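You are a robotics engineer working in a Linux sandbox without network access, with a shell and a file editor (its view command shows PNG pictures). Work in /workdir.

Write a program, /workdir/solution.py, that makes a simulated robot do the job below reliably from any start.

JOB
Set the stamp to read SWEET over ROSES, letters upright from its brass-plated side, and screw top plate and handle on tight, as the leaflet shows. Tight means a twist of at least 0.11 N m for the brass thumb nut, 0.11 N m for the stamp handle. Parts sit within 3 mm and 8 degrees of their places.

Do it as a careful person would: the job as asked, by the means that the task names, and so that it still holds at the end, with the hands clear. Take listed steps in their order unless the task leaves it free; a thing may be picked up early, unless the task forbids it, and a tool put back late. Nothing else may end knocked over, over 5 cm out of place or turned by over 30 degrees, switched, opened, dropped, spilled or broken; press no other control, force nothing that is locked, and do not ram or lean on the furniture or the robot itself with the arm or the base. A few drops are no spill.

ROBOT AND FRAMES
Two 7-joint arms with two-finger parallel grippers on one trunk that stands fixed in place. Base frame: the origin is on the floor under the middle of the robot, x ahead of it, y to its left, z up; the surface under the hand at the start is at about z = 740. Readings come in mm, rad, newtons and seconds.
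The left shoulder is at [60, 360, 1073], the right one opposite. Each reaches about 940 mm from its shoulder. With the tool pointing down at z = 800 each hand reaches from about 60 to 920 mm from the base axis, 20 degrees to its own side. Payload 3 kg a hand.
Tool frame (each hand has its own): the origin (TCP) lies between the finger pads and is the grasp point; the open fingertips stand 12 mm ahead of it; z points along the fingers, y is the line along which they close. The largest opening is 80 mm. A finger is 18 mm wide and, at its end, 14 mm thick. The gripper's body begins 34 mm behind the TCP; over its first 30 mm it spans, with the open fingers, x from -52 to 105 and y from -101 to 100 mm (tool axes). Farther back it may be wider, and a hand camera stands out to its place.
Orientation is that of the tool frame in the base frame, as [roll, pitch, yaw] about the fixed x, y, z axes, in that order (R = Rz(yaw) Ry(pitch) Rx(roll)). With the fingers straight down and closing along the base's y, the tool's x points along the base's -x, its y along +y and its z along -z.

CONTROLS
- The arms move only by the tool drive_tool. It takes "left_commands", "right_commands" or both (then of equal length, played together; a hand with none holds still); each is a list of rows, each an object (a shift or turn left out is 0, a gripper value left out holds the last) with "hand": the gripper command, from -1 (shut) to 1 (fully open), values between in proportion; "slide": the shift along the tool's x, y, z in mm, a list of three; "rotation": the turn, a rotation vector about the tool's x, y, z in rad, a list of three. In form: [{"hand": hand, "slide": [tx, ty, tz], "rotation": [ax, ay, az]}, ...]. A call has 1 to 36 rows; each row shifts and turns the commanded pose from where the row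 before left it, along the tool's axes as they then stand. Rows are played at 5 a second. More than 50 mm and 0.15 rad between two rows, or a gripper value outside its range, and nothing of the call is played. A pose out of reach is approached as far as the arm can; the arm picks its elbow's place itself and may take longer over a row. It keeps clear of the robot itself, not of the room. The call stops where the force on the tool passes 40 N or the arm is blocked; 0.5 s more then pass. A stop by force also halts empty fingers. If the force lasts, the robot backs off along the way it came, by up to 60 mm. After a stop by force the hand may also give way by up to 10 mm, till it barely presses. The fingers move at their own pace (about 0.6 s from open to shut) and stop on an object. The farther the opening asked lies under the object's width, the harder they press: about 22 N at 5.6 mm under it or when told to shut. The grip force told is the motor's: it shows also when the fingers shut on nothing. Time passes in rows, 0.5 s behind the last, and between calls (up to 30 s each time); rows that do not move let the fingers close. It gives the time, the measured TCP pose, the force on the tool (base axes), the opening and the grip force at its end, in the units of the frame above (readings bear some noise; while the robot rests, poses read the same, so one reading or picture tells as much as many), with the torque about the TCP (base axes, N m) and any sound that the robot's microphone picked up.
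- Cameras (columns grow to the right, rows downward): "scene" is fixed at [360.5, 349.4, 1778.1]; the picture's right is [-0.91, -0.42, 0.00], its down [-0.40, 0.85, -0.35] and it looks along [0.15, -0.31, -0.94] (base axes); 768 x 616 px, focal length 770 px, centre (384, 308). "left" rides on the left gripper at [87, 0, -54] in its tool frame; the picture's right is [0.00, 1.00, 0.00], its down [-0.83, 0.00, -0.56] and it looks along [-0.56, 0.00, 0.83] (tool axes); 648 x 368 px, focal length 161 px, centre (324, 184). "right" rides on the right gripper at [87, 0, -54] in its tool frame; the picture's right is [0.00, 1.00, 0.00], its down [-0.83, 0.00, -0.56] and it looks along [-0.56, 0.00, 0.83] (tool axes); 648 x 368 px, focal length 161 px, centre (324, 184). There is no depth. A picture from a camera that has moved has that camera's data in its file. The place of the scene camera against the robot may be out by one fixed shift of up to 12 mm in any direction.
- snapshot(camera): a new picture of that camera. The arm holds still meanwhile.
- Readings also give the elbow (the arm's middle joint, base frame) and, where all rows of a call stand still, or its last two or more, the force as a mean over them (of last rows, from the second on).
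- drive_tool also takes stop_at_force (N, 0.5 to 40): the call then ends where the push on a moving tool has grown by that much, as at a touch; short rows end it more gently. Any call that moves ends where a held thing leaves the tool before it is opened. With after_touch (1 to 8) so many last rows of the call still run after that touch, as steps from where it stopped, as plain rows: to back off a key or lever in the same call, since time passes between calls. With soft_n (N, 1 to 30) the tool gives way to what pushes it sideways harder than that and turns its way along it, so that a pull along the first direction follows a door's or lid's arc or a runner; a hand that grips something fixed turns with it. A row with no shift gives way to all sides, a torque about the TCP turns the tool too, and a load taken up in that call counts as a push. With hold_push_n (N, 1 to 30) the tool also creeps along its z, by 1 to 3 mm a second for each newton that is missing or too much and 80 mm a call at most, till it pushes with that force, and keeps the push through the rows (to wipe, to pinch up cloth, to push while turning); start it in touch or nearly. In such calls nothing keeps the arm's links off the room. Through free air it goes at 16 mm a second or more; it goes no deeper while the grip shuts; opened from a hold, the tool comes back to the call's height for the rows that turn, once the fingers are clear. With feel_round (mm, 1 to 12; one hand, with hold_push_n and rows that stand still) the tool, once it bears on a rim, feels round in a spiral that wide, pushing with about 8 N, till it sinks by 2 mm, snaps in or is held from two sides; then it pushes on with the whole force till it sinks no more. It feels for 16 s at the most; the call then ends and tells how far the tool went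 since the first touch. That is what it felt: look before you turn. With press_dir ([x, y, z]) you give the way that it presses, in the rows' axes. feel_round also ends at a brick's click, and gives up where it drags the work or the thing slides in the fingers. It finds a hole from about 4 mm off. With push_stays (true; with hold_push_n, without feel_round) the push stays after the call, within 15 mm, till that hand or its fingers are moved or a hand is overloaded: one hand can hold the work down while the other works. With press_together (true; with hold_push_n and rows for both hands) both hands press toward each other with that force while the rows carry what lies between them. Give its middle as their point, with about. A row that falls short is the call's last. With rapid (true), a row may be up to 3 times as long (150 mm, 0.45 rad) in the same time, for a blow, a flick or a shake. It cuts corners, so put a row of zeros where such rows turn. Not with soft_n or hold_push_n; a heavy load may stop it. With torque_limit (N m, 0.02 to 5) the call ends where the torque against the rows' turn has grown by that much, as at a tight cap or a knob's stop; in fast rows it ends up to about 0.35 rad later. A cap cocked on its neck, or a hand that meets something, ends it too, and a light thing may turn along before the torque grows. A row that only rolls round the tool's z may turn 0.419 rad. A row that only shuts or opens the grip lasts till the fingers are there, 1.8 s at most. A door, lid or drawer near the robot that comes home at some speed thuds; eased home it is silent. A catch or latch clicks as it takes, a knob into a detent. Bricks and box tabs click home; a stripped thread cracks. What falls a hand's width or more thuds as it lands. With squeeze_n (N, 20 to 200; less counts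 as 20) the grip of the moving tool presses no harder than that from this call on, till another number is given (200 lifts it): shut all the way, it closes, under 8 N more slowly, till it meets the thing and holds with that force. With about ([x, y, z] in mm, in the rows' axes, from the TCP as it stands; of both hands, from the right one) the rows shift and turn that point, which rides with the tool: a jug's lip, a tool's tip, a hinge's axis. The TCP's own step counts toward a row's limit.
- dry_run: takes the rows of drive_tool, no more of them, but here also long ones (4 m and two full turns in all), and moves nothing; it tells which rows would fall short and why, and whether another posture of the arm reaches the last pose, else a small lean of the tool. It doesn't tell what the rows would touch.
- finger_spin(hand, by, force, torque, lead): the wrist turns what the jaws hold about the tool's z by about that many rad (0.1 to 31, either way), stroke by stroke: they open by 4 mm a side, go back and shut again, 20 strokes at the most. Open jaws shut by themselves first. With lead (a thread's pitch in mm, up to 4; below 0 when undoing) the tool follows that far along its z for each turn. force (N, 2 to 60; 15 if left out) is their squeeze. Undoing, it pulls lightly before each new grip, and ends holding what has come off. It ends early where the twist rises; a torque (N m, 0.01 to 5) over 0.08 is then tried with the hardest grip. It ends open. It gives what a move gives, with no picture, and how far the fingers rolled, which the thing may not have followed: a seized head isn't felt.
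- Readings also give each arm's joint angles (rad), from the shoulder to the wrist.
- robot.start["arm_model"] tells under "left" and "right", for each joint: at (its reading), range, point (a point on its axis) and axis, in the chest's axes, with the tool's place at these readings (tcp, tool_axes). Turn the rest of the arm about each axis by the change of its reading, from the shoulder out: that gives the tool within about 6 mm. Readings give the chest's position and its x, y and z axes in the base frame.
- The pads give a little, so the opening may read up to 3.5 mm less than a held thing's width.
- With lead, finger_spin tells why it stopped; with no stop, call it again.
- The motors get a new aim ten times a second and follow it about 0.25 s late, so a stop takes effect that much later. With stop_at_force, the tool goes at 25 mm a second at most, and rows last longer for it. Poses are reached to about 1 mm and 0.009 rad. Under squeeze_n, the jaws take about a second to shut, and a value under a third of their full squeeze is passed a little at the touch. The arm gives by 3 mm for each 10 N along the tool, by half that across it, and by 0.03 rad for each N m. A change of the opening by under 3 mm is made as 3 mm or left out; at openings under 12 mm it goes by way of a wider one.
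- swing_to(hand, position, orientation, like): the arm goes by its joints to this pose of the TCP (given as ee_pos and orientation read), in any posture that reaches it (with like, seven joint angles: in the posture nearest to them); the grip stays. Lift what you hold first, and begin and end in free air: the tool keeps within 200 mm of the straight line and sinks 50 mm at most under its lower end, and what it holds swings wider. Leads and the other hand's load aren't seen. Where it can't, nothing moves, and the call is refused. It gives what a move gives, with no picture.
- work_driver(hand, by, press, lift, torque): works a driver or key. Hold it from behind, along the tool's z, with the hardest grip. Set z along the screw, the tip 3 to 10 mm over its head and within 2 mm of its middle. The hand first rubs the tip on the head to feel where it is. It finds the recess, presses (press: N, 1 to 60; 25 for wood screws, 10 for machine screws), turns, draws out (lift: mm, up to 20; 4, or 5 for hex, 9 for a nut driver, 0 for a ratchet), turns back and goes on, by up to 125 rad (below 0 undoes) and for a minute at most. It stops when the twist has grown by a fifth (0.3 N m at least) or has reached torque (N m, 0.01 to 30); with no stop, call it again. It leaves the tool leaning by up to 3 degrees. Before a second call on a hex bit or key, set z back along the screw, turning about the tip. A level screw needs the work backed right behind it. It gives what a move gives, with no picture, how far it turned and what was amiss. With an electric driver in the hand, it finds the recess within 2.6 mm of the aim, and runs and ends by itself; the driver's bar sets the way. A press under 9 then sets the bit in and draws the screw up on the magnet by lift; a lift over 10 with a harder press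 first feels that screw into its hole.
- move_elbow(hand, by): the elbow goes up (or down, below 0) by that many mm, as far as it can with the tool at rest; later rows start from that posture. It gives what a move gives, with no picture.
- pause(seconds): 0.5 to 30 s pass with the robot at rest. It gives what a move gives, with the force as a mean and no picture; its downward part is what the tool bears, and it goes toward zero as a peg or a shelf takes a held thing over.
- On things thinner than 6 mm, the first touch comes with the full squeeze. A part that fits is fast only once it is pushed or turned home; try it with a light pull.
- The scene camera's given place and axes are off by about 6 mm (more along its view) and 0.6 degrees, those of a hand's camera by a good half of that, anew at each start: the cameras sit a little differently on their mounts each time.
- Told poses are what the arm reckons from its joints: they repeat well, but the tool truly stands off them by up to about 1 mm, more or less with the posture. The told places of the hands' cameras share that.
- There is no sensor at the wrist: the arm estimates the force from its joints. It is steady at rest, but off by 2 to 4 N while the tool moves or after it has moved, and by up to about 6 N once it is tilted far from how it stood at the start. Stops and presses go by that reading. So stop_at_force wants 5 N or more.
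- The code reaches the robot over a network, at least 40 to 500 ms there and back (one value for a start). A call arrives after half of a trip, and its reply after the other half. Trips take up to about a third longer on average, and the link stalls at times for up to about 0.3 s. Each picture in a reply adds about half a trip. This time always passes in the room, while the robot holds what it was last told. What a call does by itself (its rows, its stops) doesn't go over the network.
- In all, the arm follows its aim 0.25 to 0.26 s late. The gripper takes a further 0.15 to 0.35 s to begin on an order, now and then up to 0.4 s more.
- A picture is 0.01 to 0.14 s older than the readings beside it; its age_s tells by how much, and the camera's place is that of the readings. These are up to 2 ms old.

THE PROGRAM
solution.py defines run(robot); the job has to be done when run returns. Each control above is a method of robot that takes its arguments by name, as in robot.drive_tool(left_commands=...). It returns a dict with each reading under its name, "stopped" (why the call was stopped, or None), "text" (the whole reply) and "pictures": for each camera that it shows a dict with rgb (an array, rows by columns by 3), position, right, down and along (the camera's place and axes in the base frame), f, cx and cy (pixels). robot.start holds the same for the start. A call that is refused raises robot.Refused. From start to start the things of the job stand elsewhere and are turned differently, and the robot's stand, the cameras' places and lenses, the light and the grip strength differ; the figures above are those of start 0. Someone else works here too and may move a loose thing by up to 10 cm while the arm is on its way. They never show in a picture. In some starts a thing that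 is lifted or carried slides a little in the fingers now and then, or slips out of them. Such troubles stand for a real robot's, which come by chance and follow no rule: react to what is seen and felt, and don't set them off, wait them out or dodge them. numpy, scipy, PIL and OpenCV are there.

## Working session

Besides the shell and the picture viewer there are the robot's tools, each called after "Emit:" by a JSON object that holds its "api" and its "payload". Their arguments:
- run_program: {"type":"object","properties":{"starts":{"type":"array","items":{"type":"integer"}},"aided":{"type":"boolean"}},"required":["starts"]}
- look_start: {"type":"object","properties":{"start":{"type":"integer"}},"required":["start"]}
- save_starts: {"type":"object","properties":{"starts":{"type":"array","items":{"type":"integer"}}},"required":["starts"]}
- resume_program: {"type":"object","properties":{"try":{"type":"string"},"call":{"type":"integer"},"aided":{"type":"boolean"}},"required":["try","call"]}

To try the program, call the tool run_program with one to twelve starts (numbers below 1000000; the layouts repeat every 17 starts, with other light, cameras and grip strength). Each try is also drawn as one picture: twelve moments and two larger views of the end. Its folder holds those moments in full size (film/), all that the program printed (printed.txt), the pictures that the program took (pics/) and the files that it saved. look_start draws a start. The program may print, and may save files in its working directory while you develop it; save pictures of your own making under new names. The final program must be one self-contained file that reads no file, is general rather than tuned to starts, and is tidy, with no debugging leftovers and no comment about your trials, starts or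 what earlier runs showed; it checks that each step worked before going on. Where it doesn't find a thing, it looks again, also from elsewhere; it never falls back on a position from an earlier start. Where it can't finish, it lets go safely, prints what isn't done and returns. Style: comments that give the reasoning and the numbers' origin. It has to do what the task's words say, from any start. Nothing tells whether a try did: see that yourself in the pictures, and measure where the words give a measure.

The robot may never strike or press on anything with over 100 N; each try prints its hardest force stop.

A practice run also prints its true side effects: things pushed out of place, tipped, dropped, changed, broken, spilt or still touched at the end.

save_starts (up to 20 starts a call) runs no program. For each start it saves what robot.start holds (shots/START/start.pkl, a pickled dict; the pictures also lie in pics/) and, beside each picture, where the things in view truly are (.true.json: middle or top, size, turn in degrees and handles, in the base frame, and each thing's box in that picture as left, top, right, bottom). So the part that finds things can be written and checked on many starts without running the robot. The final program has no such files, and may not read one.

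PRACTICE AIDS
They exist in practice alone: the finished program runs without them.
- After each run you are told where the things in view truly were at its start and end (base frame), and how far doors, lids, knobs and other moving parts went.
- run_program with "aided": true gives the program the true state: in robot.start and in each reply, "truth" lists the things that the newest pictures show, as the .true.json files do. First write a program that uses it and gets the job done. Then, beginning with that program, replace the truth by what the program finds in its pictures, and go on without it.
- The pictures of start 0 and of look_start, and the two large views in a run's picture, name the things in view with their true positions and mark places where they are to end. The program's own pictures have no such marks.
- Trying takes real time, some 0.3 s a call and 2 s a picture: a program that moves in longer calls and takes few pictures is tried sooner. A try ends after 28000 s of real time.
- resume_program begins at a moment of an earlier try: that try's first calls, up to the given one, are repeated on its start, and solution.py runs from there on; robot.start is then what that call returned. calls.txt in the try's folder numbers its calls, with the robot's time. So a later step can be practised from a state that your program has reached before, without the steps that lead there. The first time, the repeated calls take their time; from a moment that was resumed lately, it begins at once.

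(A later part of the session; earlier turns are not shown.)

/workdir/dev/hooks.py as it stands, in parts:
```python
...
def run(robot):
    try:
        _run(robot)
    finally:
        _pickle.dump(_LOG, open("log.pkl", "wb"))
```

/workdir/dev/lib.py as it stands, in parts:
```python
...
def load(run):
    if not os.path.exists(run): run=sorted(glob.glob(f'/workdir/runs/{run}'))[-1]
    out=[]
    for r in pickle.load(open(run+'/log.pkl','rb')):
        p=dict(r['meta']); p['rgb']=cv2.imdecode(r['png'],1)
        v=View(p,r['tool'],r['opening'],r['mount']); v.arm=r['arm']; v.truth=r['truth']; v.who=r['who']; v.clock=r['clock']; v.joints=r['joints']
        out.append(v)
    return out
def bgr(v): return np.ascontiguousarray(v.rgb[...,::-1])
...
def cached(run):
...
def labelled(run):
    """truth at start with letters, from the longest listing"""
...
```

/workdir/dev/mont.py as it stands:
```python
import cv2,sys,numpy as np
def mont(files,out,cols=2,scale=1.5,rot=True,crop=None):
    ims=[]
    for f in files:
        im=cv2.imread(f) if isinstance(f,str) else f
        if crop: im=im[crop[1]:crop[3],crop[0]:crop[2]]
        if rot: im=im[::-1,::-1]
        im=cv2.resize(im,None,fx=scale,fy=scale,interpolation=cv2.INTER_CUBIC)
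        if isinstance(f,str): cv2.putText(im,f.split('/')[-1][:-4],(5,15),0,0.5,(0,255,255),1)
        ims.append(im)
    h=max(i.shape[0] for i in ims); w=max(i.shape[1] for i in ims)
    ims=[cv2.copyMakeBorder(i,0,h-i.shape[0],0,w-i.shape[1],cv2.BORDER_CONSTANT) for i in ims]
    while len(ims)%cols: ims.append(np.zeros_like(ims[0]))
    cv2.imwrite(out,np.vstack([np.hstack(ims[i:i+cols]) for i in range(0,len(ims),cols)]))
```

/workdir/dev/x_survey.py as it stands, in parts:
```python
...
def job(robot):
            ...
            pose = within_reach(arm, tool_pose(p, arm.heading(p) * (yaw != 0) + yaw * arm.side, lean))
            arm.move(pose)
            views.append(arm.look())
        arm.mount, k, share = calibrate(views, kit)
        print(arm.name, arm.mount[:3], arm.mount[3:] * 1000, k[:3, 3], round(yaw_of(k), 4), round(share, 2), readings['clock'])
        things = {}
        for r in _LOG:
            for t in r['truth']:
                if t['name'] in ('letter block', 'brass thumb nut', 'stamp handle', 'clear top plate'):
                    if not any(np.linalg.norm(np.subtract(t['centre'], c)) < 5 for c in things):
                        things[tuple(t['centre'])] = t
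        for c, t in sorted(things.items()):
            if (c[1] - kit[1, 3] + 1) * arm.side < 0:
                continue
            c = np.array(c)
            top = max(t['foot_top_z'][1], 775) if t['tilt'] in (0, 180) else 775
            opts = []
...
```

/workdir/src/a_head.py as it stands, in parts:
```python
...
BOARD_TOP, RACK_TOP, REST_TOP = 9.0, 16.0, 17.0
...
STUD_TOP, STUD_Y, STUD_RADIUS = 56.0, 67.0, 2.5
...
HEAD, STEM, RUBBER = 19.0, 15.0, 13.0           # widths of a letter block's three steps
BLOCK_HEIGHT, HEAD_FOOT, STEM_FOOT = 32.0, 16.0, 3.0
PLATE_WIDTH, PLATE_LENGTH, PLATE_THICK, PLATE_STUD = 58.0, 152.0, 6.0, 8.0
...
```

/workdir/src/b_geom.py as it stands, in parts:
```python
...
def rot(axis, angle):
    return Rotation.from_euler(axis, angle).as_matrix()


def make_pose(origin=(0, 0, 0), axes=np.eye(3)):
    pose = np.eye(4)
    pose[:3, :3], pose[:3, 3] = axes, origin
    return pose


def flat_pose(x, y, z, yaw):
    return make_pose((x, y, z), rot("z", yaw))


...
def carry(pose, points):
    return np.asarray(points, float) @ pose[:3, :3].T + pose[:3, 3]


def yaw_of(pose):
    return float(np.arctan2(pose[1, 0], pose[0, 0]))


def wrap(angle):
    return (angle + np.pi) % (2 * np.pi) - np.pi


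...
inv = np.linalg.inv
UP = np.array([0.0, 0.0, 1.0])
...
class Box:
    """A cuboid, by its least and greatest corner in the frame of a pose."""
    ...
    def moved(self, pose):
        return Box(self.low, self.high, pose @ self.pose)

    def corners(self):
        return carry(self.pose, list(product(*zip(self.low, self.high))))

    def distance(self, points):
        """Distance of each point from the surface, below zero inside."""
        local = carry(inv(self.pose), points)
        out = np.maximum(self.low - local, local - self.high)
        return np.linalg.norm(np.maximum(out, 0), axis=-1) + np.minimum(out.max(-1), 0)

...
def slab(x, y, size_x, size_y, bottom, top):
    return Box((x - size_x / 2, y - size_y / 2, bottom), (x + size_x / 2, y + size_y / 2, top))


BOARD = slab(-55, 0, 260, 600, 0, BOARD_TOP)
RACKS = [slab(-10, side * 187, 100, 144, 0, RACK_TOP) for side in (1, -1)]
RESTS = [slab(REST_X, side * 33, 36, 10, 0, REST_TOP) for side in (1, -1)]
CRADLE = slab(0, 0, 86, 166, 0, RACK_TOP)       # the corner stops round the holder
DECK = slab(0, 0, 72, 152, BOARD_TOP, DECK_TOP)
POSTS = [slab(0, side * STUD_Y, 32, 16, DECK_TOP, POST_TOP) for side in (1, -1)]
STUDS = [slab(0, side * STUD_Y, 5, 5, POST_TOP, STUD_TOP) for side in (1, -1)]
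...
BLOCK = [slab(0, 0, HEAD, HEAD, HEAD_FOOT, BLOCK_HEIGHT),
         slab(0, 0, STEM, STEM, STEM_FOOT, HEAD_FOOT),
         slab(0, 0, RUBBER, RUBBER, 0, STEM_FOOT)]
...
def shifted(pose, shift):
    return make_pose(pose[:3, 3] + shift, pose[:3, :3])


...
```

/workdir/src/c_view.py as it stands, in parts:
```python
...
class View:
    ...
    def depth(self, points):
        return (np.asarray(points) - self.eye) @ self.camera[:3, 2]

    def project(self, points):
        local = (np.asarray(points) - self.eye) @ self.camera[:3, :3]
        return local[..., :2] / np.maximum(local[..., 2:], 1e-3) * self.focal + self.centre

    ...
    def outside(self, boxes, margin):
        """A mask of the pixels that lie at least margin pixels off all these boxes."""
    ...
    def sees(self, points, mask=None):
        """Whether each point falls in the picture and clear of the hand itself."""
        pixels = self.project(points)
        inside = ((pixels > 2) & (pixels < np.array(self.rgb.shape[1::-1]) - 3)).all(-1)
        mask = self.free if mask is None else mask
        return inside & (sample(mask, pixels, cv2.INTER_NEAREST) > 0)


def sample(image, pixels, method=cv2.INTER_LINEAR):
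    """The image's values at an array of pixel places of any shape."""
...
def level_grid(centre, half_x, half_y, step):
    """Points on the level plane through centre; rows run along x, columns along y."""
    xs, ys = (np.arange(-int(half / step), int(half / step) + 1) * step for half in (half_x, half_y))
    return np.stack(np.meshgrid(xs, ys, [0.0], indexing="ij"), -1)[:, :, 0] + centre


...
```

View /workdir/viz/a.png

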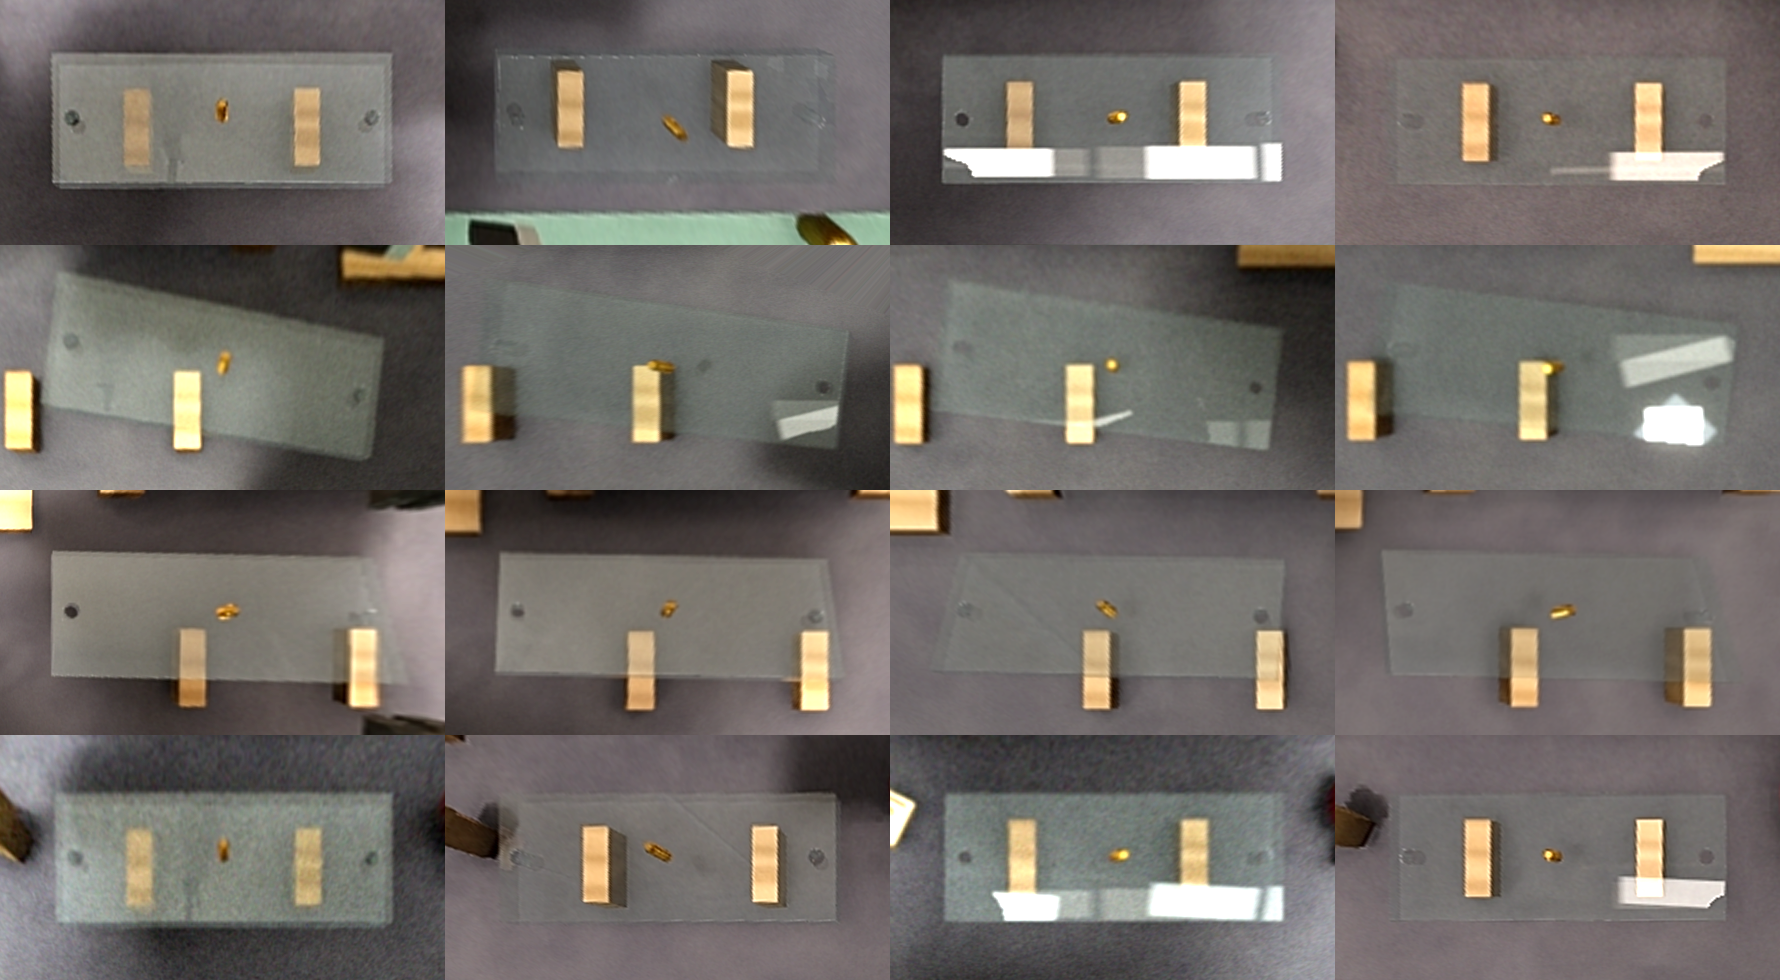

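```bash
cd /workdir; cat > src/d_parts.py <<'E'


# --------------------------------------------------------------------------------------
# The loose parts. A part's frame lies at the middle of its foot, with z along its axis;
# a block's x is the reading direction, the plate's x its width.
# --------------------------------------------------------------------------------------
WOOD, BRASS, RED = range(3)


def lathe(*profile):
    """Points on a convex turned body, from (height, radius) pairs."""
    angles = np.linspace(0, 2 * np.pi, 20, endpoint=False)
    return np.array([(r * np.cos(a), r * np.sin(a), z) for z, r in profile for a in angles])


@dataclass
class Kind:
    name: str
    pieces: list            # convex pieces, each as (points, colour)
    boxes: list             # for keeping clear of it
    height: float
    width: float            # where the fingers take it
    rests: list             # how it can lie on a level surface: (tilt, height of its middle)


LETTER = Kind("block", [(box.corners(), colour) for box, colour in zip(BLOCK, (WOOD, WOOD, RED))],
              BLOCK, BLOCK_HEIGHT, HEAD, [(0, 16), (np.pi / 2, 9.5), (np.pi, 16)])
NUT = Kind("thumb nut", [(lathe((0, 9), (11, 9), (14, 4)), BRASS)],
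           [slab(0, 0, 17, 17, 0, 14)], 14.0, 18.0, [(0, 7), (np.pi / 2, 9)])
HANDLE = Kind("handle", [(lathe((0, 9), (3, 9), (9, 6)), RED),
                         (lathe((9, 6), (14, 7), (24, 14), (35, 14), (42, 5)), RED)],
              [slab(0, 0, 17, 17, 0, 18), slab(0, 0, 26, 26, 18, 42)], 42.0, 28.0,
              [(0, 21), (np.pi / 2, 14), (1.38, 13)])
PLATE = Kind("top plate", [(lathe((PLATE_THICK, STUD_RADIUS), (14, STUD_RADIUS)), BRASS)],
             [slab(0, 0, PLATE_WIDTH, PLATE_LENGTH, 0, PLATE_THICK), slab(0, 0, 5, 5, 0, 14)],
             14.0, PLATE_WIDTH, [(0, 7)])


@dataclass
class Part:
    kind: Kind
    pose: np.ndarray
    score: float = 0.0
    letter: str = None

    @property
    def middle(self):
        return carry(self.pose, UP * self.kind.height / 2)

    @property
    def tilt(self):
        return np.arccos(np.clip(self.pose[2, 2], -1, 1))

    def boxes(self):
        return [box.moved(self.pose) for box in self.kind.boxes]


def resting(kind, middle, yaw, tilt):
    """A part's pose, its axis tipped toward the yaw's direction."""
    return make_pose(middle, rot("z", yaw) @ rot("y", tilt)) @ make_pose(-UP * kind.height / 2)


def level_shifts(reach, step):
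    return level_grid((0, 0, 0), reach, reach, step).reshape(-1, 3)


def nearest_views(views, point, count):
    """The views that show a point largest."""
    around = point + np.array([(x, y, 0) for x, y in product((-9, 9), repeat=2)])
    showing = [view for view in views if view.sees(around).all()]
    return sorted(showing, key=lambda view: np.linalg.norm(view.eye - point))[:count]


# ---- Outlines, by colour ---------------------------------------------------------------
def weigh_colours(view, fixtures):
    """Give a view the evidence for wood, brass and red at each pixel, from -1 to 1.

    Ratios of the colours hardly change in the hand's shadow. "Warmth" is the mix of them
    in which the green mat and the grey board are alike; every part lies 0.2 or more above
    them. Before the wooden fixtures only the brass's and the red's own hues tell.
    """
    logs = np.log(cv2.GaussianBlur(view.rgb.astype(np.float32), (0, 0), 0.6) + 8)
    redness, yellowness = logs[..., 0] - logs[..., 1], logs[..., 1] - logs[..., 2]
    warmth = 0.62 * redness + 0.78 * yellowness
    ground = cv2.resize(warmth, None, fx=0.125, fy=0.125, interpolation=cv2.INTER_AREA)
    ground = cv2.morphologyEx(ground, cv2.MORPH_OPEN, np.ones((9, 9), np.uint8))
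    warmth = warmth - cv2.resize(cv2.blur(ground, (3, 3)), warmth.shape[::-1])
    warm, red, brass = (np.clip(x, -1, 1) for x in
                        ((warmth - 0.14) / 0.07, (redness - 0.68) / 0.12, (yellowness - 0.8) / 0.12))
    before_ground = [np.minimum(warm, np.minimum(0.4 - 0.6 * red, 0.6 - 0.4 * brass)),
                     np.minimum(warm, np.minimum(-red, 0.45 + 0.55 * brass)),
                     np.minimum(warm, 0.4 + 0.6 * red)]
    before_fixtures = [np.minimum(0, -red), np.minimum(brass, -red), red]
    plain = view.outside(fixtures, 2)[..., None] > 0
    view.evidence = np.where(plain, np.dstack(before_ground), np.dstack(before_fixtures))
    view.evidence = (view.evidence * view.free[..., None]).astype(np.float32)


def draw(view, kind, pose, fine=4):
    """How much of each pixel each colour covers, in a window; and the window's corner."""
    pieces = [(carry(pose, points), colour) for points, colour in kind.pieces]
    pieces.sort(key=lambda piece: -np.linalg.norm(piece[0].mean(0) - view.eye))
    outlines = [np.clip(view.project(points), -100, 750) for points, _ in pieces]
    corner = np.floor(np.vstack(outlines).min(0)).astype(int) - 1
    size = np.ceil(np.vstack(outlines).max(0)).astype(int) - corner + 2
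    canvas = np.zeros((size[1] * fine, size[0] * fine, 3), np.uint8)
    for outline, (_, colour) in zip(outlines, pieces):
        hull = cv2.convexHull(np.round(((outline - corner + 0.5) * fine - 0.5) * 16).astype(np.int32))
        cv2.fillConvexPoly(canvas, hull, (255 * np.eye(3)[colour]).tolist(), shift=4)
    return cv2.resize(canvas, size, interpolation=cv2.INTER_AREA) / np.float32(255), corner


def window(image, corner, size):
    """A cut-out of the image, with zeros beyond its border."""
    return cv2.warpAffine(image, np.c_[np.eye(2), -corner], size, flags=cv2.INTER_NEAREST)


def match_outline(views, kind, poses, shifts):
    """The pose and shift at which a part's outline covers the most evidence.

    Returns the part, whose score is the mean evidence in its outline, and the sum of it.
    """
    best = (None, -np.inf)
    for pose in poses:
        middle, total, area = carry(pose, UP * kind.height / 2), 0.0, 0.0
        for view in views:
            cover, corner = draw(view, kind, pose)
            moves = view.project(middle + shifts) - view.project(middle)
            reach = int(min(np.abs(moves).max(), 80)) + 3
            patch = window(view.evidence, corner - reach, np.array(cover.shape[1::-1]) + 2 * reach)
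            total += sample(cv2.matchTemplate(patch, cover, cv2.TM_CCORR), moves + reach, cv2.INTER_CUBIC)
            area += cover.sum()
        if total.max() > best[1]:
            best = (Part(kind, shifted(pose, shifts[total.argmax()]), total.max() / area), total.max())
    return best


def refine_outline(views, part, reach=4.0):
    """The same part with its place, and its turn about the upright, fitted more finely."""
    round_about = part.kind is not LETTER and part.tilt < 0.1
    for turns in ((-0.24, -0.12, 0, 0.12, 0.24), (-0.08, -0.04, 0, 0.04, 0.08)):
        pivot = make_pose(part.middle)
        poses = [pivot @ flat_pose(0, 0, 0, turn) @ inv(pivot) @ part.pose
                 for turn in ((0,) if round_about else turns)]
        part, total = match_outline(views, part.kind, poses, level_shifts(reach, reach / 8))
        reach = 1.5
    return part, total


def explain(views, part):
    """Take a found part's pixels out of the evidence, so that they count for no other."""
    for view in views:
        if view.depth(part.middle) > 40:
            cover, corner = draw(view, part.kind, part.pose, 1)
            mask = window(cover.max(2), -corner, view.rgb.shape[1::-1])
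            view.evidence[cv2.dilate(mask, np.ones((5, 5), np.uint8)) > 0] = 0


# ---- Letters ---------------------------------------------------------------------------
# The ink on the blocks' top faces, in cells of 1 mm: x from -7 to 7, y from 6 down to -4.
GLYPHS = """
     .....     |....        ...|   ........    |   +++++++++.  |  .......      |     .....     |
    .+. .+.    |.+#+    .   .#.|   .##+...+.   |  .+..+#+..+.  |  .+#+..++.    |   .++...++.   |
    ++   ..    | .#+   .#.  .+ |    ##.   ..   |   .  .#+  ..  |   +#+   ##    |   +#.   .#+   |
    +#.        |  ##.  +#+  +. |    ##.        |      +#+      |   +#+   ##.   |  .##     +#.  |
    .##+.      |  +#. .###  +  |    ##. .+     |      +#+      |   +#+  .#+    |  .#+     +#+  |
     .####.    |  .#+ +.+#. +  |    ##++++     |      +#+      |   +#+..+#.    |  +#+     +#+  |
       .+#+    |   ##.+ .#++.  |    ##.  .     |      +#+      |   +#+.+#+     |  .#+     +#+  |
    .    +#    |   +##+  ###   |    ##.        |      +#+      |   +#+ .#+     |  .##     +#.  |
    +    ++    |   .##   +#+   |    ##.    +   |      +#+      |   +#+  .#+    |   +#.   .#+   |
    ++...+.    |    #+   .#.   |   .##+...++   |     .+##.     |   +#+   +#.   |    ++. .++.   |
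    ......     |    ..    +.   |   .........   |     .....     |  .....   ...  |     .....     |
"""
FACE_STEP, FACE_HALF = 0.5, 10.5


def face_pattern(index):
    """A top face's brightness on the grid of level_grid, with a little of its surround."""
    ink = np.array([[" .+#".index(c) / 3 for c in row.split("|")[index]]
                    for row in GLYPHS.strip("\n").split("\n")])
    x, y, _ = np.moveaxis(level_grid((0, 0, 0), FACE_HALF, FACE_HALF, FACE_STEP), -1, 0)
    face = 1 - 0.9 * ndimage.map_coordinates(ink, [6 - y, x + 7], order=1, mode="grid-constant")
    face[(np.abs(x) < 6.8) & (np.abs(y + 7.1) < 0.7)] = 0.25        # the red underline
    beyond = np.clip((np.maximum(np.abs(x), np.abs(y)) - HEAD / 2) / FACE_STEP + 0.5, 0, 1)
    return ndimage.gaussian_filter(face - 0.45 * beyond, 1.0).astype(np.float32)


FACES = {letter: face_pattern(index) for index, letter in enumerate("SWETRO")}


def match_face(views, poses, reach, letters=tuple(FACES)):
    """The block whose top face correlates best with the pictures, shifted by up to reach.

    The blue channel is used: in it the cream face stands out from both ink and wood.
    """
    grid = level_grid((0, 0, BLOCK_HEIGHT), FACE_HALF + reach, FACE_HALF + reach, FACE_STEP)
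    blues = [view.rgb[..., 2].astype(np.float32) for view in views]
    best = None
    for pose in poses:
        patches = [sample(blue, view.project(carry(pose, grid))) for view, blue in zip(views, blues)]
        for letter in letters:
            score = np.mean([cv2.matchTemplate(patch, FACES[letter], cv2.TM_CCOEFF_NORMED)
                             for patch in patches], 0)
            if best is None or score.max() > best[0]:
                best = (score.max(), score, pose, letter)
    _, score, pose, letter = best
    fine = cv2.resize(score, None, fx=5, fy=5, interpolation=cv2.INTER_CUBIC)
    peak = np.array(np.unravel_index(fine.argmax(), fine.shape)) - (len(fine) - 1) / 2
    return Part(LETTER, pose @ flat_pose(*(peak * FACE_STEP / 5), 0, 0), float(fine.max()), letter)


def turned(pose, turns):
    return [pose @ flat_pose(0, 0, 0, turn) for turn in turns]


def read_block(views, pose, reach, turns):
    """An upright block near a pose, with its letter."""
    part = match_face(views, turned(pose, turns), reach)
    return match_face(views, turned(part.pose, np.linspace(-0.12, 0.12, 9)), 1.5)


# ---- Searching -------------------------------------------------------------------------
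def support_levels(kit, point):
    """The heights of the surfaces that a part near this point may rest on."""
    near = carry(inv(kit), point + level_shifts(12, 12)) * (1, 1, 0) + UP
    tops = np.max([np.where(box.distance(near) < 0, box.high[2], 0) for box in [BOARD] + RACKS], 0)
    return kit[2, 3] + np.unique(tops)


def promising_spots(views, grid):
    """The grid's points at which the pictures agree on something of a part's colours."""
    total, weights = np.zeros((2,) + grid.shape[:-1], np.float32)
    for view in views:
        weight = view.sees(grid) * (200 / np.linalg.norm(grid - view.eye, axis=-1)) ** 3
        total += weight * sample(view.evidence.max(2), view.project(grid))
        weights += weight
    return total / (weights + 0.15)


def identify(views, kit, spot):
    """The part that best explains the pictures near a spot, and its sum of evidence."""
    near = nearest_views(views, spot, 5)
    if len(near) < 2:
        return None, 0.0
    options = []
    for level, kind in product(support_levels(kit, spot), (LETTER, NUT, HANDLE)):
        for tilt, height in kind.rests:
            standing = np.sin(tilt) < 0.1
            span = (np.pi / 2 if kind is LETTER else 0.1) if standing else 2 * np.pi
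            poses = [resting(kind, (*spot[:2], level + height), yaw, tilt) for yaw in np.arange(0, span, 0.4)]
            options.append(match_outline(near, kind, poses, level_shifts(14, 1.4)))
    options = [refine_outline(near, part) for part, _ in sorted(options, key=lambda o: -o[1])[:3]]
    part, total = max(options, key=lambda option: option[1])
    blocks = [read_block(near[:3], other.pose, 5, np.arange(0, 6.28, np.pi / 12))
              for other, _ in options if other.kind is LETTER and other.tilt < 0.1]
    block = max(blocks, key=lambda block: block.score, default=None)
    return (block, total) if block and block.score > 0.6 else (part, total)


def find_parts(views, kit, centre, half_x, half_y):
    """The blocks, nuts and handle in an area of the kit's frame."""
    local = level_grid((*centre[:2], 1), half_x, half_y, 3.0)
    local[..., 2] = 8 + np.max([np.where(box.distance(local) < 0, box.high[2], 0) for box in [BOARD] + RACKS], 0)
    grid, parts = carry(kit, local), []
    promise = ndimage.gaussian_filter(promising_spots(views, grid), 1.5)
    while promise.max() > 0.05:
        spot = grid[np.unravel_index(promise.argmax(), promise.shape)]
        promise[np.linalg.norm((grid - spot)[..., :2], axis=-1) < 15] = -1
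        part, _ = identify(views, kit, spot)
        if part and part.score > 0.25:
            parts.append(part)
            explain(views, part)
            promise[np.min([box.distance(grid) for box in part.boxes()], 0) < 10] = -1
    return parts
E
cat > dev/t2.py <<'E'
exec(open('dev/lib.py').read())
def one(run):
    o,T=cached(run); lab=labelled(run); found=[]; t0=time.time(); out=[]
    for a,(k,S,C) in o.items():
        fx=[b.moved(k) for b in RACKS+RESTS+[CRADLE,DECK]+POSTS+STUDS]
        for v in S: weigh_colours(v,fx)
        found+=find_parts(S,k,(-50,(1 if a=='left' else -1)*215),300,215)
    names={'block':'letter block','thumb nut':'brass thumb nut','handle':'stamp handle'}
    T0=[t for t in load(run)[0].truth]; T=[t for t in T if t['name'] in names.values()]; used=set()
    for p in found:
        i=min(range(len(T)),key=lambda i:np.linalg.norm(T[i]['centre']-p.middle)); t=T[i]; d=p.middle-t['centre']
        if np.linalg.norm(d)>15: out.append(f'  FALSE {p.kind.name} {p.middle-k[:3,3]} tilt {p.tilt:.2f} sc {p.score:.2f} {p.letter}'); continue
        used.add(i); l=min(lab,key=lambda q:np.linalg.norm(q[0]-t['centre']))[1]
        bad=names[p.kind.name]!=t['name'] or abs(np.degrees(p.tilt)-t['tilt'])>15 or np.linalg.norm(d)>3.5
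        dy=np.degrees(wrap(yaw_of(p.pose)-np.radians(t['yaw'])))
        if p.kind is LETTER and t['tilt']==0: bad|=p.letter!=l or abs(dy)>5
        if bad or p.score<(.75 if p.letter else .6) or VERB: out.append(f"  {'BAD' if bad else 'ok '} {p.kind.name} {p.letter}/{l} d {d} tilt {np.degrees(p.tilt):.0f}/{t['tilt']} dy {dy:.0f} sc {p.score:.2f} at {t['centre']}")
    for i,t in enumerate(T):
        if i not in used: out.append(f"  MISSED {t['name']} {t['centre']} {t['tilt']}")
    print(run,len(found),f'{time.time()-t0:.1f}s\n'+'\n'.join(out),flush=True)
VERB=os.environ.get('V')
if __name__=='__main__':
    from multiprocessing import Pool
    cv2.setNumThreads(1)
    Pool(2).map(one,sys.argv[1:],1)
E
export OMP_NUM_THREADS=1 OPENBLAS_NUM_THREADS=1; python3 dev/t2.py 011_start{34,36,40,39,43,44}
```

```text
011_start36 18 49.1s
  ok  block S/S d [-0.15  0.55 -0.58] tilt 0/0 dy -1 sc 0.71 at [790.0, 100.0, 765.0]
  BAD block None/E d [ 7.28 -5.71 -0.92] tilt 90/90 dy 176 sc 0.83 at [767.0, -380.0, 749.0]
  FALSE block [  73.4  -345.57    9.5 ] tilt 1.57 sc 0.28 None
  ok  block E/E d [ 0.03  0.69 -1.42] tilt 0/0 dy 1 sc 0.71 at [648.0, -268.0, 765.0]
  FALSE block [246.47 -50.41  16.  ] tilt 0.00 sc 0.82 None
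  FALSE block [230.53 -36.42  16.  ] tilt 3.14 sc 0.30 None
  FALSE block [ 243.07 -112.62   16.  ] tilt 0.00 sc 0.47 None
  FALSE block [238.21   5.28  16.  ] tilt 0.00 sc 0.66 None
011_start34 18 53.6s
  ok  thumb nut None/E d [0.94 0.82 0.73] tilt 0/0 dy 45 sc 0.60 at [597.0, 329.0, 756.0]
  ok  thumb nut None/R d [1.38 0.88 0.39] tilt 0/0 dy -144 sc 0.46 at [470.0, -58.0, 747.0]
  FALSE block [  78.5  -358.37    9.5 ] tilt 1.57 sc 0.32 None
  FALSE block [ 236.84 -126.17   16.  ] tilt 0.00 sc 0.72 None
  FALSE block [237.91 -55.73  16.  ] tilt 0.00 sc 0.69 None
  FALSE block [263.64 -21.42   9.5 ] tilt 1.57 sc 0.39 None
  FALSE block [ 246.25 -100.7    16.  ] tilt 0.00 sc 0.48 None
011_start40 20 51.5s
  BAD thumb nut None/W d [-0.77 -1.05  2.12] tilt 90/0 dy 30 sc 0.49 at [684.0, 316.0, 756.0]
  ok  thumb nut None/W d [-0.11 -1.05  0.12] tilt 0/0 dy -126 sc 0.46 at [621.0, 421.0, 756.0]
  FALSE block [  82.85 -352.57    9.5 ] tilt 1.57 sc 0.35 None
  FALSE block [246.3  -55.59  16.  ] tilt 0.00 sc 0.63 None
  FALSE block [241.51 -10.98  16.  ] tilt 0.00 sc 0.40 None
  FALSE block [238.36 -77.31  16.  ] tilt 0.00 sc 0.32 None
  FALSE block [269.54 -29.72  16.  ] tilt 3.14 sc 0.28 None
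  FALSE block [ 247.25 -161.17   16.  ] tilt 0.00 sc 0.39 None
011_start39 22 58.2s
  ok  block T/T d [ 2.84 -1.96  0.06] tilt 0/0 dy 1 sc 0.72 at [877.0, 242.0, 756.0]
  ok  thumb nut None/T d [ 2.35 -1.16  0.06] tilt 0/0 dy 31 sc 0.53 at [780.0, 236.0, 747.0]
  ok  thumb nut None/E d [ 0.77 -0.2   0.06] tilt 0/0 dy 22 sc 0.50 at [518.0, 164.0, 756.0]
  FALSE block [  78.58 -355.96    9.5 ] tilt 1.57 sc 0.30 None
  ok  block O/O d [ 0.15  0.28 -0.45] tilt 0/0 dy -0 sc 0.69 at [845.0, -283.0, 756.0]
  FALSE block [224.23 -69.55  16.  ] tilt 0.00 sc 0.75 None
  FALSE block [ 233.22 -149.8    16.  ] tilt 0.00 sc 0.73 None
  FALSE block [243.33 -34.42   9.5 ] tilt 1.57 sc 0.41 None
  FALSE block [ 222.12 -124.45   16.  ] tilt 0.00 sc 0.57 None
  FALSE block [ 186.21 -167.06   16.  ] tilt 0.00 sc 0.38 None
  FALSE block [222.67  -4.41  16.  ] tilt 0.00 sc 0.47 None
011_start43 19 55.6s
  ok  thumb nut None/T d [ 0.08  0.38 -0.48] tilt 0/0 dy -47 sc 0.48 at [787.0, 102.0, 756.0]
  ok  thumb nut None/S d [-0.79  1.04 -0.48] tilt 0/0 dy 174 sc 0.58 at [635.0, 270.0, 756.0]
  ok  block E/E d [-0.21 -0.26 -1.  ] tilt 0/0 dy -1 sc 0.74 at [776.0, -301.0, 765.0]
  ok  block R/R d [-0.32  0.43 -1.  ] tilt 0/0 dy -0 sc 0.73 at [502.0, -230.0, 756.0]
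  FALSE block [230.41 -96.12  16.  ] tilt 0.00 sc 0.70 None
  FALSE block [236.84 -33.6    9.5 ] tilt 1.57 sc 0.73 None
  FALSE block [ 227.4  -112.75   16.  ] tilt 0.00 sc 0.26 None
  FALSE block [245.86  -0.19  16.  ] tilt 0.00 sc 0.28 None
  FALSE block [223.74 -82.2    9.5 ] tilt 1.57 sc 0.32 None
  FALSE block [202.74 -39.33   9.5 ] tilt 1.57 sc 0.26 None
  MISSED stamp handle [583.0, -237.0, 763.0] 89
  MISSED stamp handle [629.0, -213.0, 762.0] 79
011_start44 21 60.9s
  FALSE block [  74.44 -353.54    9.5 ] tilt 1.57 sc 0.29 None
  ok  thumb nut None/E d [-0.12  1.26 -1.28] tilt 0/0 dy -99 sc 0.60 at [450.0, -135.0, 747.0]
  FALSE block [209.76 -39.49   9.5 ] tilt 1.57 sc 0.42 None
  FALSE block [200.5   -1.69  16.  ] tilt 0.00 sc 0.54 None
  FALSE block [ 217.25 -107.02    9.5 ] tilt 1.57 sc 0.41 None
  FALSE block [178.06 -74.4   16.  ] tilt 0.00 sc 0.36 None
  FALSE block [ 206.56 -137.61   16.  ] tilt 0.00 sc 0.31 None
```

```bash
cd /workdir; python3 - <<'E'
exec(open('dev/lib.py').read())
for s in (43,39,44):
    V=load(f'011_start{s}'); print(s)
    print([(round(v.clock),[(t['centre'],t['yaw'],t['tilt']) for t in v.truth if 'handle' in t['name']]) for v in V[:: 1 if s==43 else 6] if any('handle' in t['name'] for t in v.truth)])
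import cProfile
o,T=cached('011_start34'); k,S,C=o['left']
fx=[b.moved(k) for b in RACKS+RESTS+[CRADLE,DECK]+POSTS+STUDS]
for v in S: weigh_colours(v,fx)
cProfile.run('find_parts(S,k,(-80,215),200,215)','/tmp/p')
import pstats; pstats.Stats('/tmp/p').sort_stats('tottime').print_stats(8)
E
```

```text
43
[(2, [([579.0, -239.0, 763.0], -159.0, 90)]), (2, [([579.0, -239.0, 763.0], -159.0, 90)]), (11, [([579.0, -239.0, 763.0], -159.0, 90)]), (13, [([579.0, -239.0, 763.0], -159.0, 90)]), (15, [([579.0, -239.0, 763.0], -159.0, 90)]), (16, [([579.0, -239.0, 763.0], -159.0, 90)]), (17, [([579.0, -239.0, 763.0], -159.0, 90)]), (19, [([579.0, -239.0, 763.0], -159.0, 90)]), (21, [([579.0, -239.0, 763.0], -159.0, 90)]), (24, [([579.0, -239.0, 763.0], -159.0, 90)]), (26, [([579.0, -239.0, 763.0], -159.0, 90)]), (30, [([579.0, -239.0, 763.0], -159.0, 90)]), (35, [([579.0, -239.0, 763.0], -159.0, 90)]), (40, [([579.0, -239.0, 763.0], -159.0, 90)]), (46, [([579.0, -239.0, 763.0], -159.0, 90)]), (52, [([579.0, -239.0, 763.0], -159.0, 90)]), (55, [([579.0, -239.0, 763.0], -159.0, 90)]), (60, [([579.0, -239.0, 763.0], -159.0, 90)]), (62, [([579.0, -239.0, 763.0], -159.0, 90)]), (69, [([579.0, -239.0, 763.0], -159.0, 90)]), (70, [([579.0, -239.0, 763.0], -159.0, 90)]), (72, [([579.0, -239.0, 763.0], -159.0, 90)]), (73, [([579.0, -239.0, 763.0], -159.0, 90)]), (75, [([579.0, -239.0, 763.0], -159.0, 90)]), (77, [([579.0, -239.0, 763.0], -159.0, 90)]), (79, [([579.0, -239.0, 763.0], -159.0, 90)]), (82, [([579.0, -239.0, 763.0], -159.0, 90)]), (84, [([579.0, -239.0, 763.0], -159.0, 90)]), (88, [([579.0, -239.0, 763.0], -159.0, 90)]), (91, [([579.0, -239.0, 763.0], -159.0, 90)]), (93, [([583.0, -237.0, 763.0], -158.0, 89)]), (95, [([629.0, -213.0, 762.0], -9.0, 79)]), (97, [([629.0, -213.0, 762.0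], -9.0, 79)]), (99, [([629.0, -213.0, 762.0], -9.0, 79)]), (102, [([629.0, -213.0, 762.0], -9.0, 79)]), (104, [([629.0, -213.0, 762.0], -9.0, 79)])]
39
[(4, [([541.0, -227.0, 763.0], 14.0, 90)]), (24, [([541.0, -227.0, 763.0], 14.0, 90)]), (44, [([541.0, -227.0, 763.0], 14.0, 90)]), (70, [([541.0, -227.0, 763.0], 14.0, 90)]), (93, [([541.0, -227.0, 763.0], 14.0, 90)]), (117, [([541.0, -227.0, 763.0], 14.0, 90)])]
44
[(3, [([408.0, 71.0, 753.0], -7.0, 79)]), (20, [([408.0, 71.0, 753.0], -7.0, 79)]), (36, [([408.0, 71.0, 753.0], -7.0, 79)]), (56, [([408.0, 71.0, 753.0], -7.0, 79)]), (77, [([408.0, 71.0, 753.0], -7.0, 79)]), (94, [([408.0, 71.0, 753.0], -7.0, 79)])]
Fri Dec 25 21:34:25 2026    /tmp/p

         1674521 function calls in 13.724 seconds

   Ordered by: internal time
   List reduced from 189 to 8 due to restriction <8>

   ncalls  tottime  percall  cumtime  percall filename:lineno(function)
    14434   10.674    0.001   10.674    0.001 {matchTemplate}
    34989    0.409    0.000    0.413    0.000 <string>:213(project)
     7960    0.299    0.000    1.471    0.000 <string>:503(draw)
    57416    0.267    0.000    0.267    0.000 {method 'reduce' of 'numpy.ufunc' objects}
     7960    0.216    0.000    0.216    0.000 {warpAffine}
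     7982    0.187    0.000    0.187    0.000 {resize}
     9149    0.176    0.000    0.176    0.000 {remap}
      212    0.163    0.001   11.138    0.053 <string>:522(match_outline)
```

```bash
cd /workdir; export OMP_NUM_THREADS=1 OPENBLAS_NUM_THREADS=1; python3 - <<'E'
exec(open('dev/lib.py').read())
ims=[]
for s in (34,36,40,39,43,44):
    o,T=cached(f'011_start{s}'); k=o['left'][0]; VV=o['left'][1]+o['right'][1]
    loc=level_grid((0,0,0),400,620,3)[::-1,::-1]; g=carry(k,loc)
    best=np.full(g.shape[:2],9.,np.float32); n=np.zeros_like(best); cnt=np.zeros_like(best)
    for v in VV:
        L=np.log(cv2.GaussianBlur(v.rgb.astype(np.float32),(0,0),.7)+8); u=sample(L[...,0]-L[...,1],v.project(g))
        ok=v.sees(g)&(np.linalg.norm(g-v.eye,axis=-1)<450)
        n+=ok; cnt+=ok&(u<-.1)
    im=cv2.applyColorMap(np.where(n>0,cnt/np.maximum(n,1)*255,128).astype(np.uint8),cv2.COLORMAP_VIRIDIS); im[n==0]=0
    for x in (100,150,200,250): im[int((400-x)/3),::4]=(0,0,255)
    for y in range(-400,401,100): im[::4,int((620-y)/3)]=(0,0,255)
    ims.append(im)
mont(ims,'viz/a.png',3,1.5,rot=False)
E
```

```text
(no output)
```

View /workdir/viz/a.png

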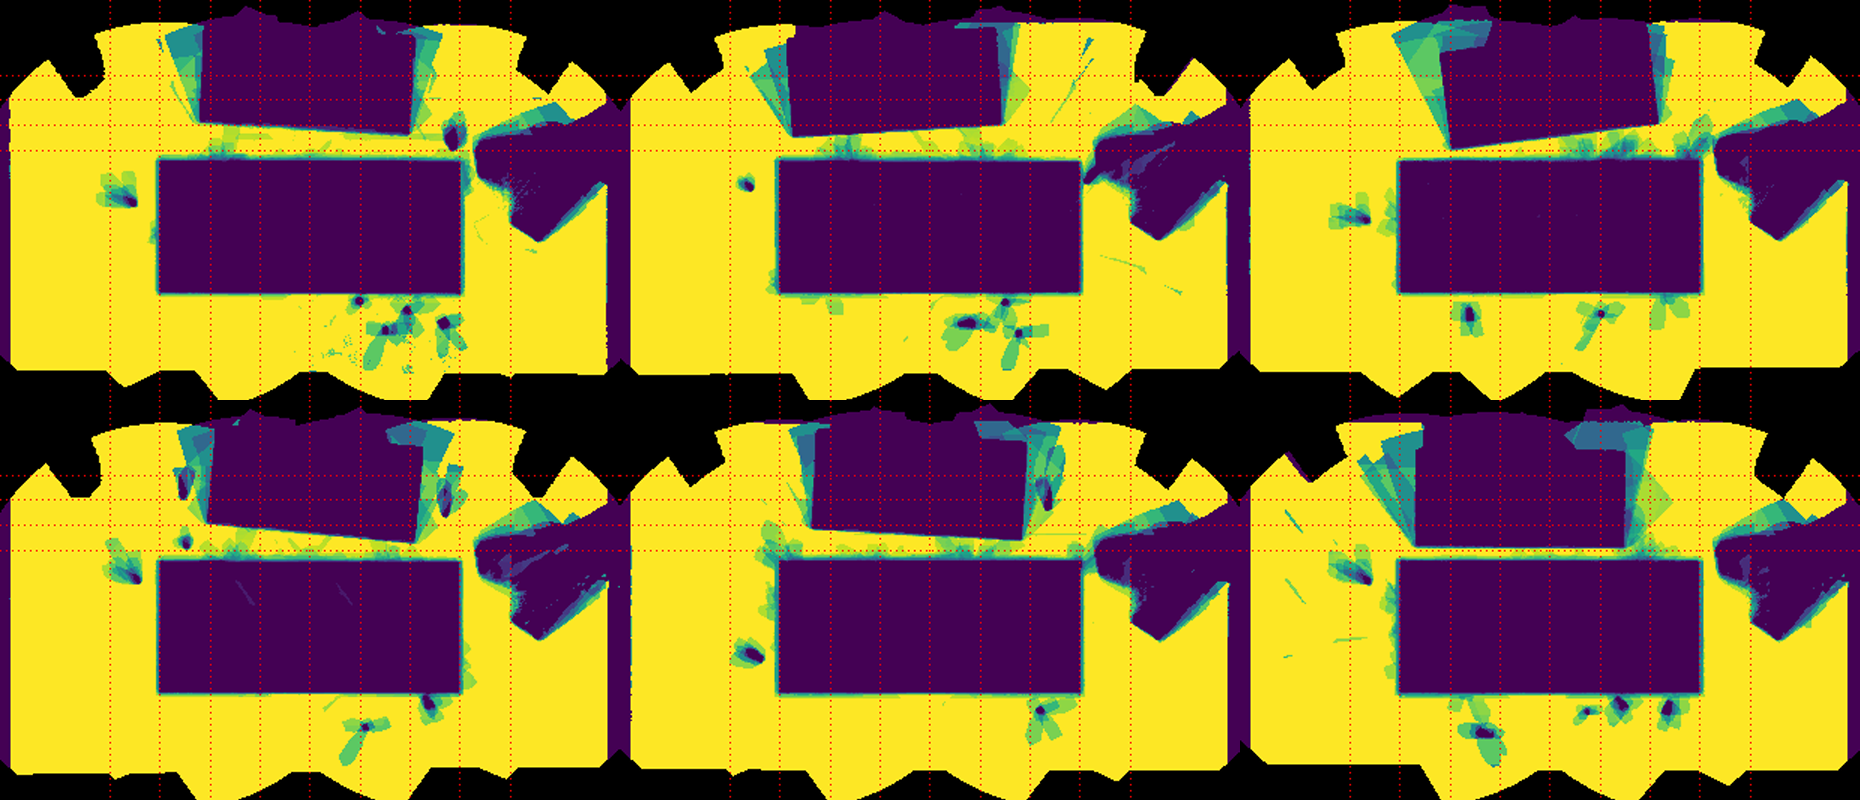

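```bash
cd /workdir; export OMP_NUM_THREADS=1 OPENBLAS_NUM_THREADS=1; python3 - <<'E'
s=open('src/d_parts.py').read()
s=s.replace('''    logs = np.log(cv2.GaussianBlur(view.rgb.astype(np.float32), (0, 0), 0.6) + 8)
    redness, yellowness = logs[..., 0] - logs[..., 1], logs[..., 1] - logs[..., 2]
    warmth =''','''    redness, yellowness = hues(view)
    warmth =''')
s=s.replace('''def weigh_colours(view, fixtures):''','''def hues(view):
    logs = np.log(cv2.GaussianBlur(view.rgb.astype(np.float32), (0, 0), 0.6) + 8)
    return logs[..., 0] - logs[..., 1], logs[..., 1] - logs[..., 2]


def weigh_colours(view, fixtures, leaflet):''')
s=s.replace("    view.evidence = (view.evidence * view.free[..., None]).astype(np.float32)",
"    view.evidence *= (view.free * view.outside(leaflet, 2))[..., None]     # it pictures the parts")
s+='''

# ---- The surroundings ------------------------------------------------------------------
LEAFLET_WIDTH, LEAFLET_HEIGHT, LEAFLET_LEAN = 420.0, 297.0, 0.35        # A3, on a card stand


def find_surroundings(views, kit):
    """The leaflet, as a list of boxes, and points on whatever else lies on the mat.

    A place on the table is taken if it looks green in none of the pictures.
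    """
    step = 4.0
    local = level_grid((0, 0, 0), 420, 640, step)
    grid, board = carry(kit, local), carry(kit, level_grid((-55, 0, BOARD_TOP), 120, 290, 10))
    seen, green = np.zeros((2,) + grid.shape[:2])
    for view in views:
        redness = hues(view)[0]
        grey = np.percentile(sample(redness, view.project(board[view.sees(board)])), 30)
        shown = view.sees(grid) & (np.linalg.norm(grid - view.eye, axis=-1) < 450)
        seen += shown
        green += shown & (sample(redness, view.project(grid)) < grey - 0.14)
    known = (seen > 1) & (BOARD.distance(local + UP) > 6)
    taken = known & (green <= 0.2 * seen)
    patch, matches = level_grid((0, 0, 0), 260, 260, step), []
    foot = Box((0, -LEAFLET_WIDTH / 2, -99), (100, LEAFLET_WIDTH / 2, 99))
    for yaw in np.radians(np.arange(-30, 30.1, 1.0)):
        turned_patch = patch @ rot("z", yaw)
        gap = foot.distance(turned_patch)
        pattern = np.where(np.abs(gap) < 14, -np.sign(gap), 0) * (turned_patch[..., 0] < 80)
        score = cv2.filter2D(known * (2.0 * taken - 1), -1, pattern / np.abs(pattern).sum())
        score[local[..., 0] < BOARD.high[0]] = 0
        x, y, _ = local[np.unravel_index(score.argmax(), score.shape)]
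        matches.append((score.max(), kit @ flat_pose(x, y, 0, yaw)))
    score, pose = max(matches, key=lambda match: match[0])
    half = LEAFLET_WIDTH / 2
    leaflet = [Box((0, -half, 0), (90, half, LEAFLET_HEIGHT), pose @ make_pose(axes=rot("y", LEAFLET_LEAN))),
               Box((0, -half, 0), (220, half, 2), pose)] if score > 0.5 else []
    if leaflet:
        taken &= Box((-8, -half - 8, -1), (400, half + 8, 1), pose).distance(grid) > 0
    # What is left and wider than any part, such as a cloth, is taken for a heap.
    taken = ndimage.binary_dilation(ndimage.distance_transform_edt(taken) * step > 24, iterations=10, mask=taken)
    heights = np.minimum(8 + 0.7 * step * ndimage.distance_transform_edt(taken), 55)
    return leaflet, (grid + heights[..., None] * UP)[::2, ::2][taken[::2, ::2]]
'''
open('src/d_parts.py','w').write(s)
E
python3 - <<'E'
exec(open('dev/lib.py').read())
ims=[]
for s in (34,40,44):
    o,T=cached(f'011_start{s}'); k=o['left'][0]; VV=o['left'][1]+o['right'][1]
    t=time.time(); lf,cl=find_surroundings(VV,k); P=inv(k)@lf[1].pose; print(P[:3,3],yaw_of(P),len(cl),time.time()-t)
    for v in (o['left'][1][4],o['right'][1][6],o['right'][1][8]):
        im=bgr(v)
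        for a,col in ((.26,(0,0,255)),(.35,(0,255,0)),(.44,(255,0,0))):
            p=lf[1].pose@make_pose(axes=rot('y',a))
            pts=carry(p,[(0,y,z) for y in(-210,210) for z in range(0,298,9)]+[(0,y,z) for y in range(-210,210,9) for z in (0,297)])
            for q in v.project(pts[v.depth(pts)>20]): cv2.circle(im,(int(q[0]+.5),int(q[1]+.5)),0,col,-1)
        for q in v.project(cl[v.depth(cl)>20]): cv2.circle(im,(int(q[0]+.5),int(q[1]+.5)),0,(0,255,255),-1)
        ims.append(im)
mont(ims,'viz/a.png',3,1)
E
```

```text
[144.  12.   0.] -0.05235987755982988 819 0.5213537216186523
[128. -12.   0.] 0.12217304763960309 862 0.5162792205810547
[108.  60.   0.] -4.7637630280749845e-20 826 0.5266244411468506
```

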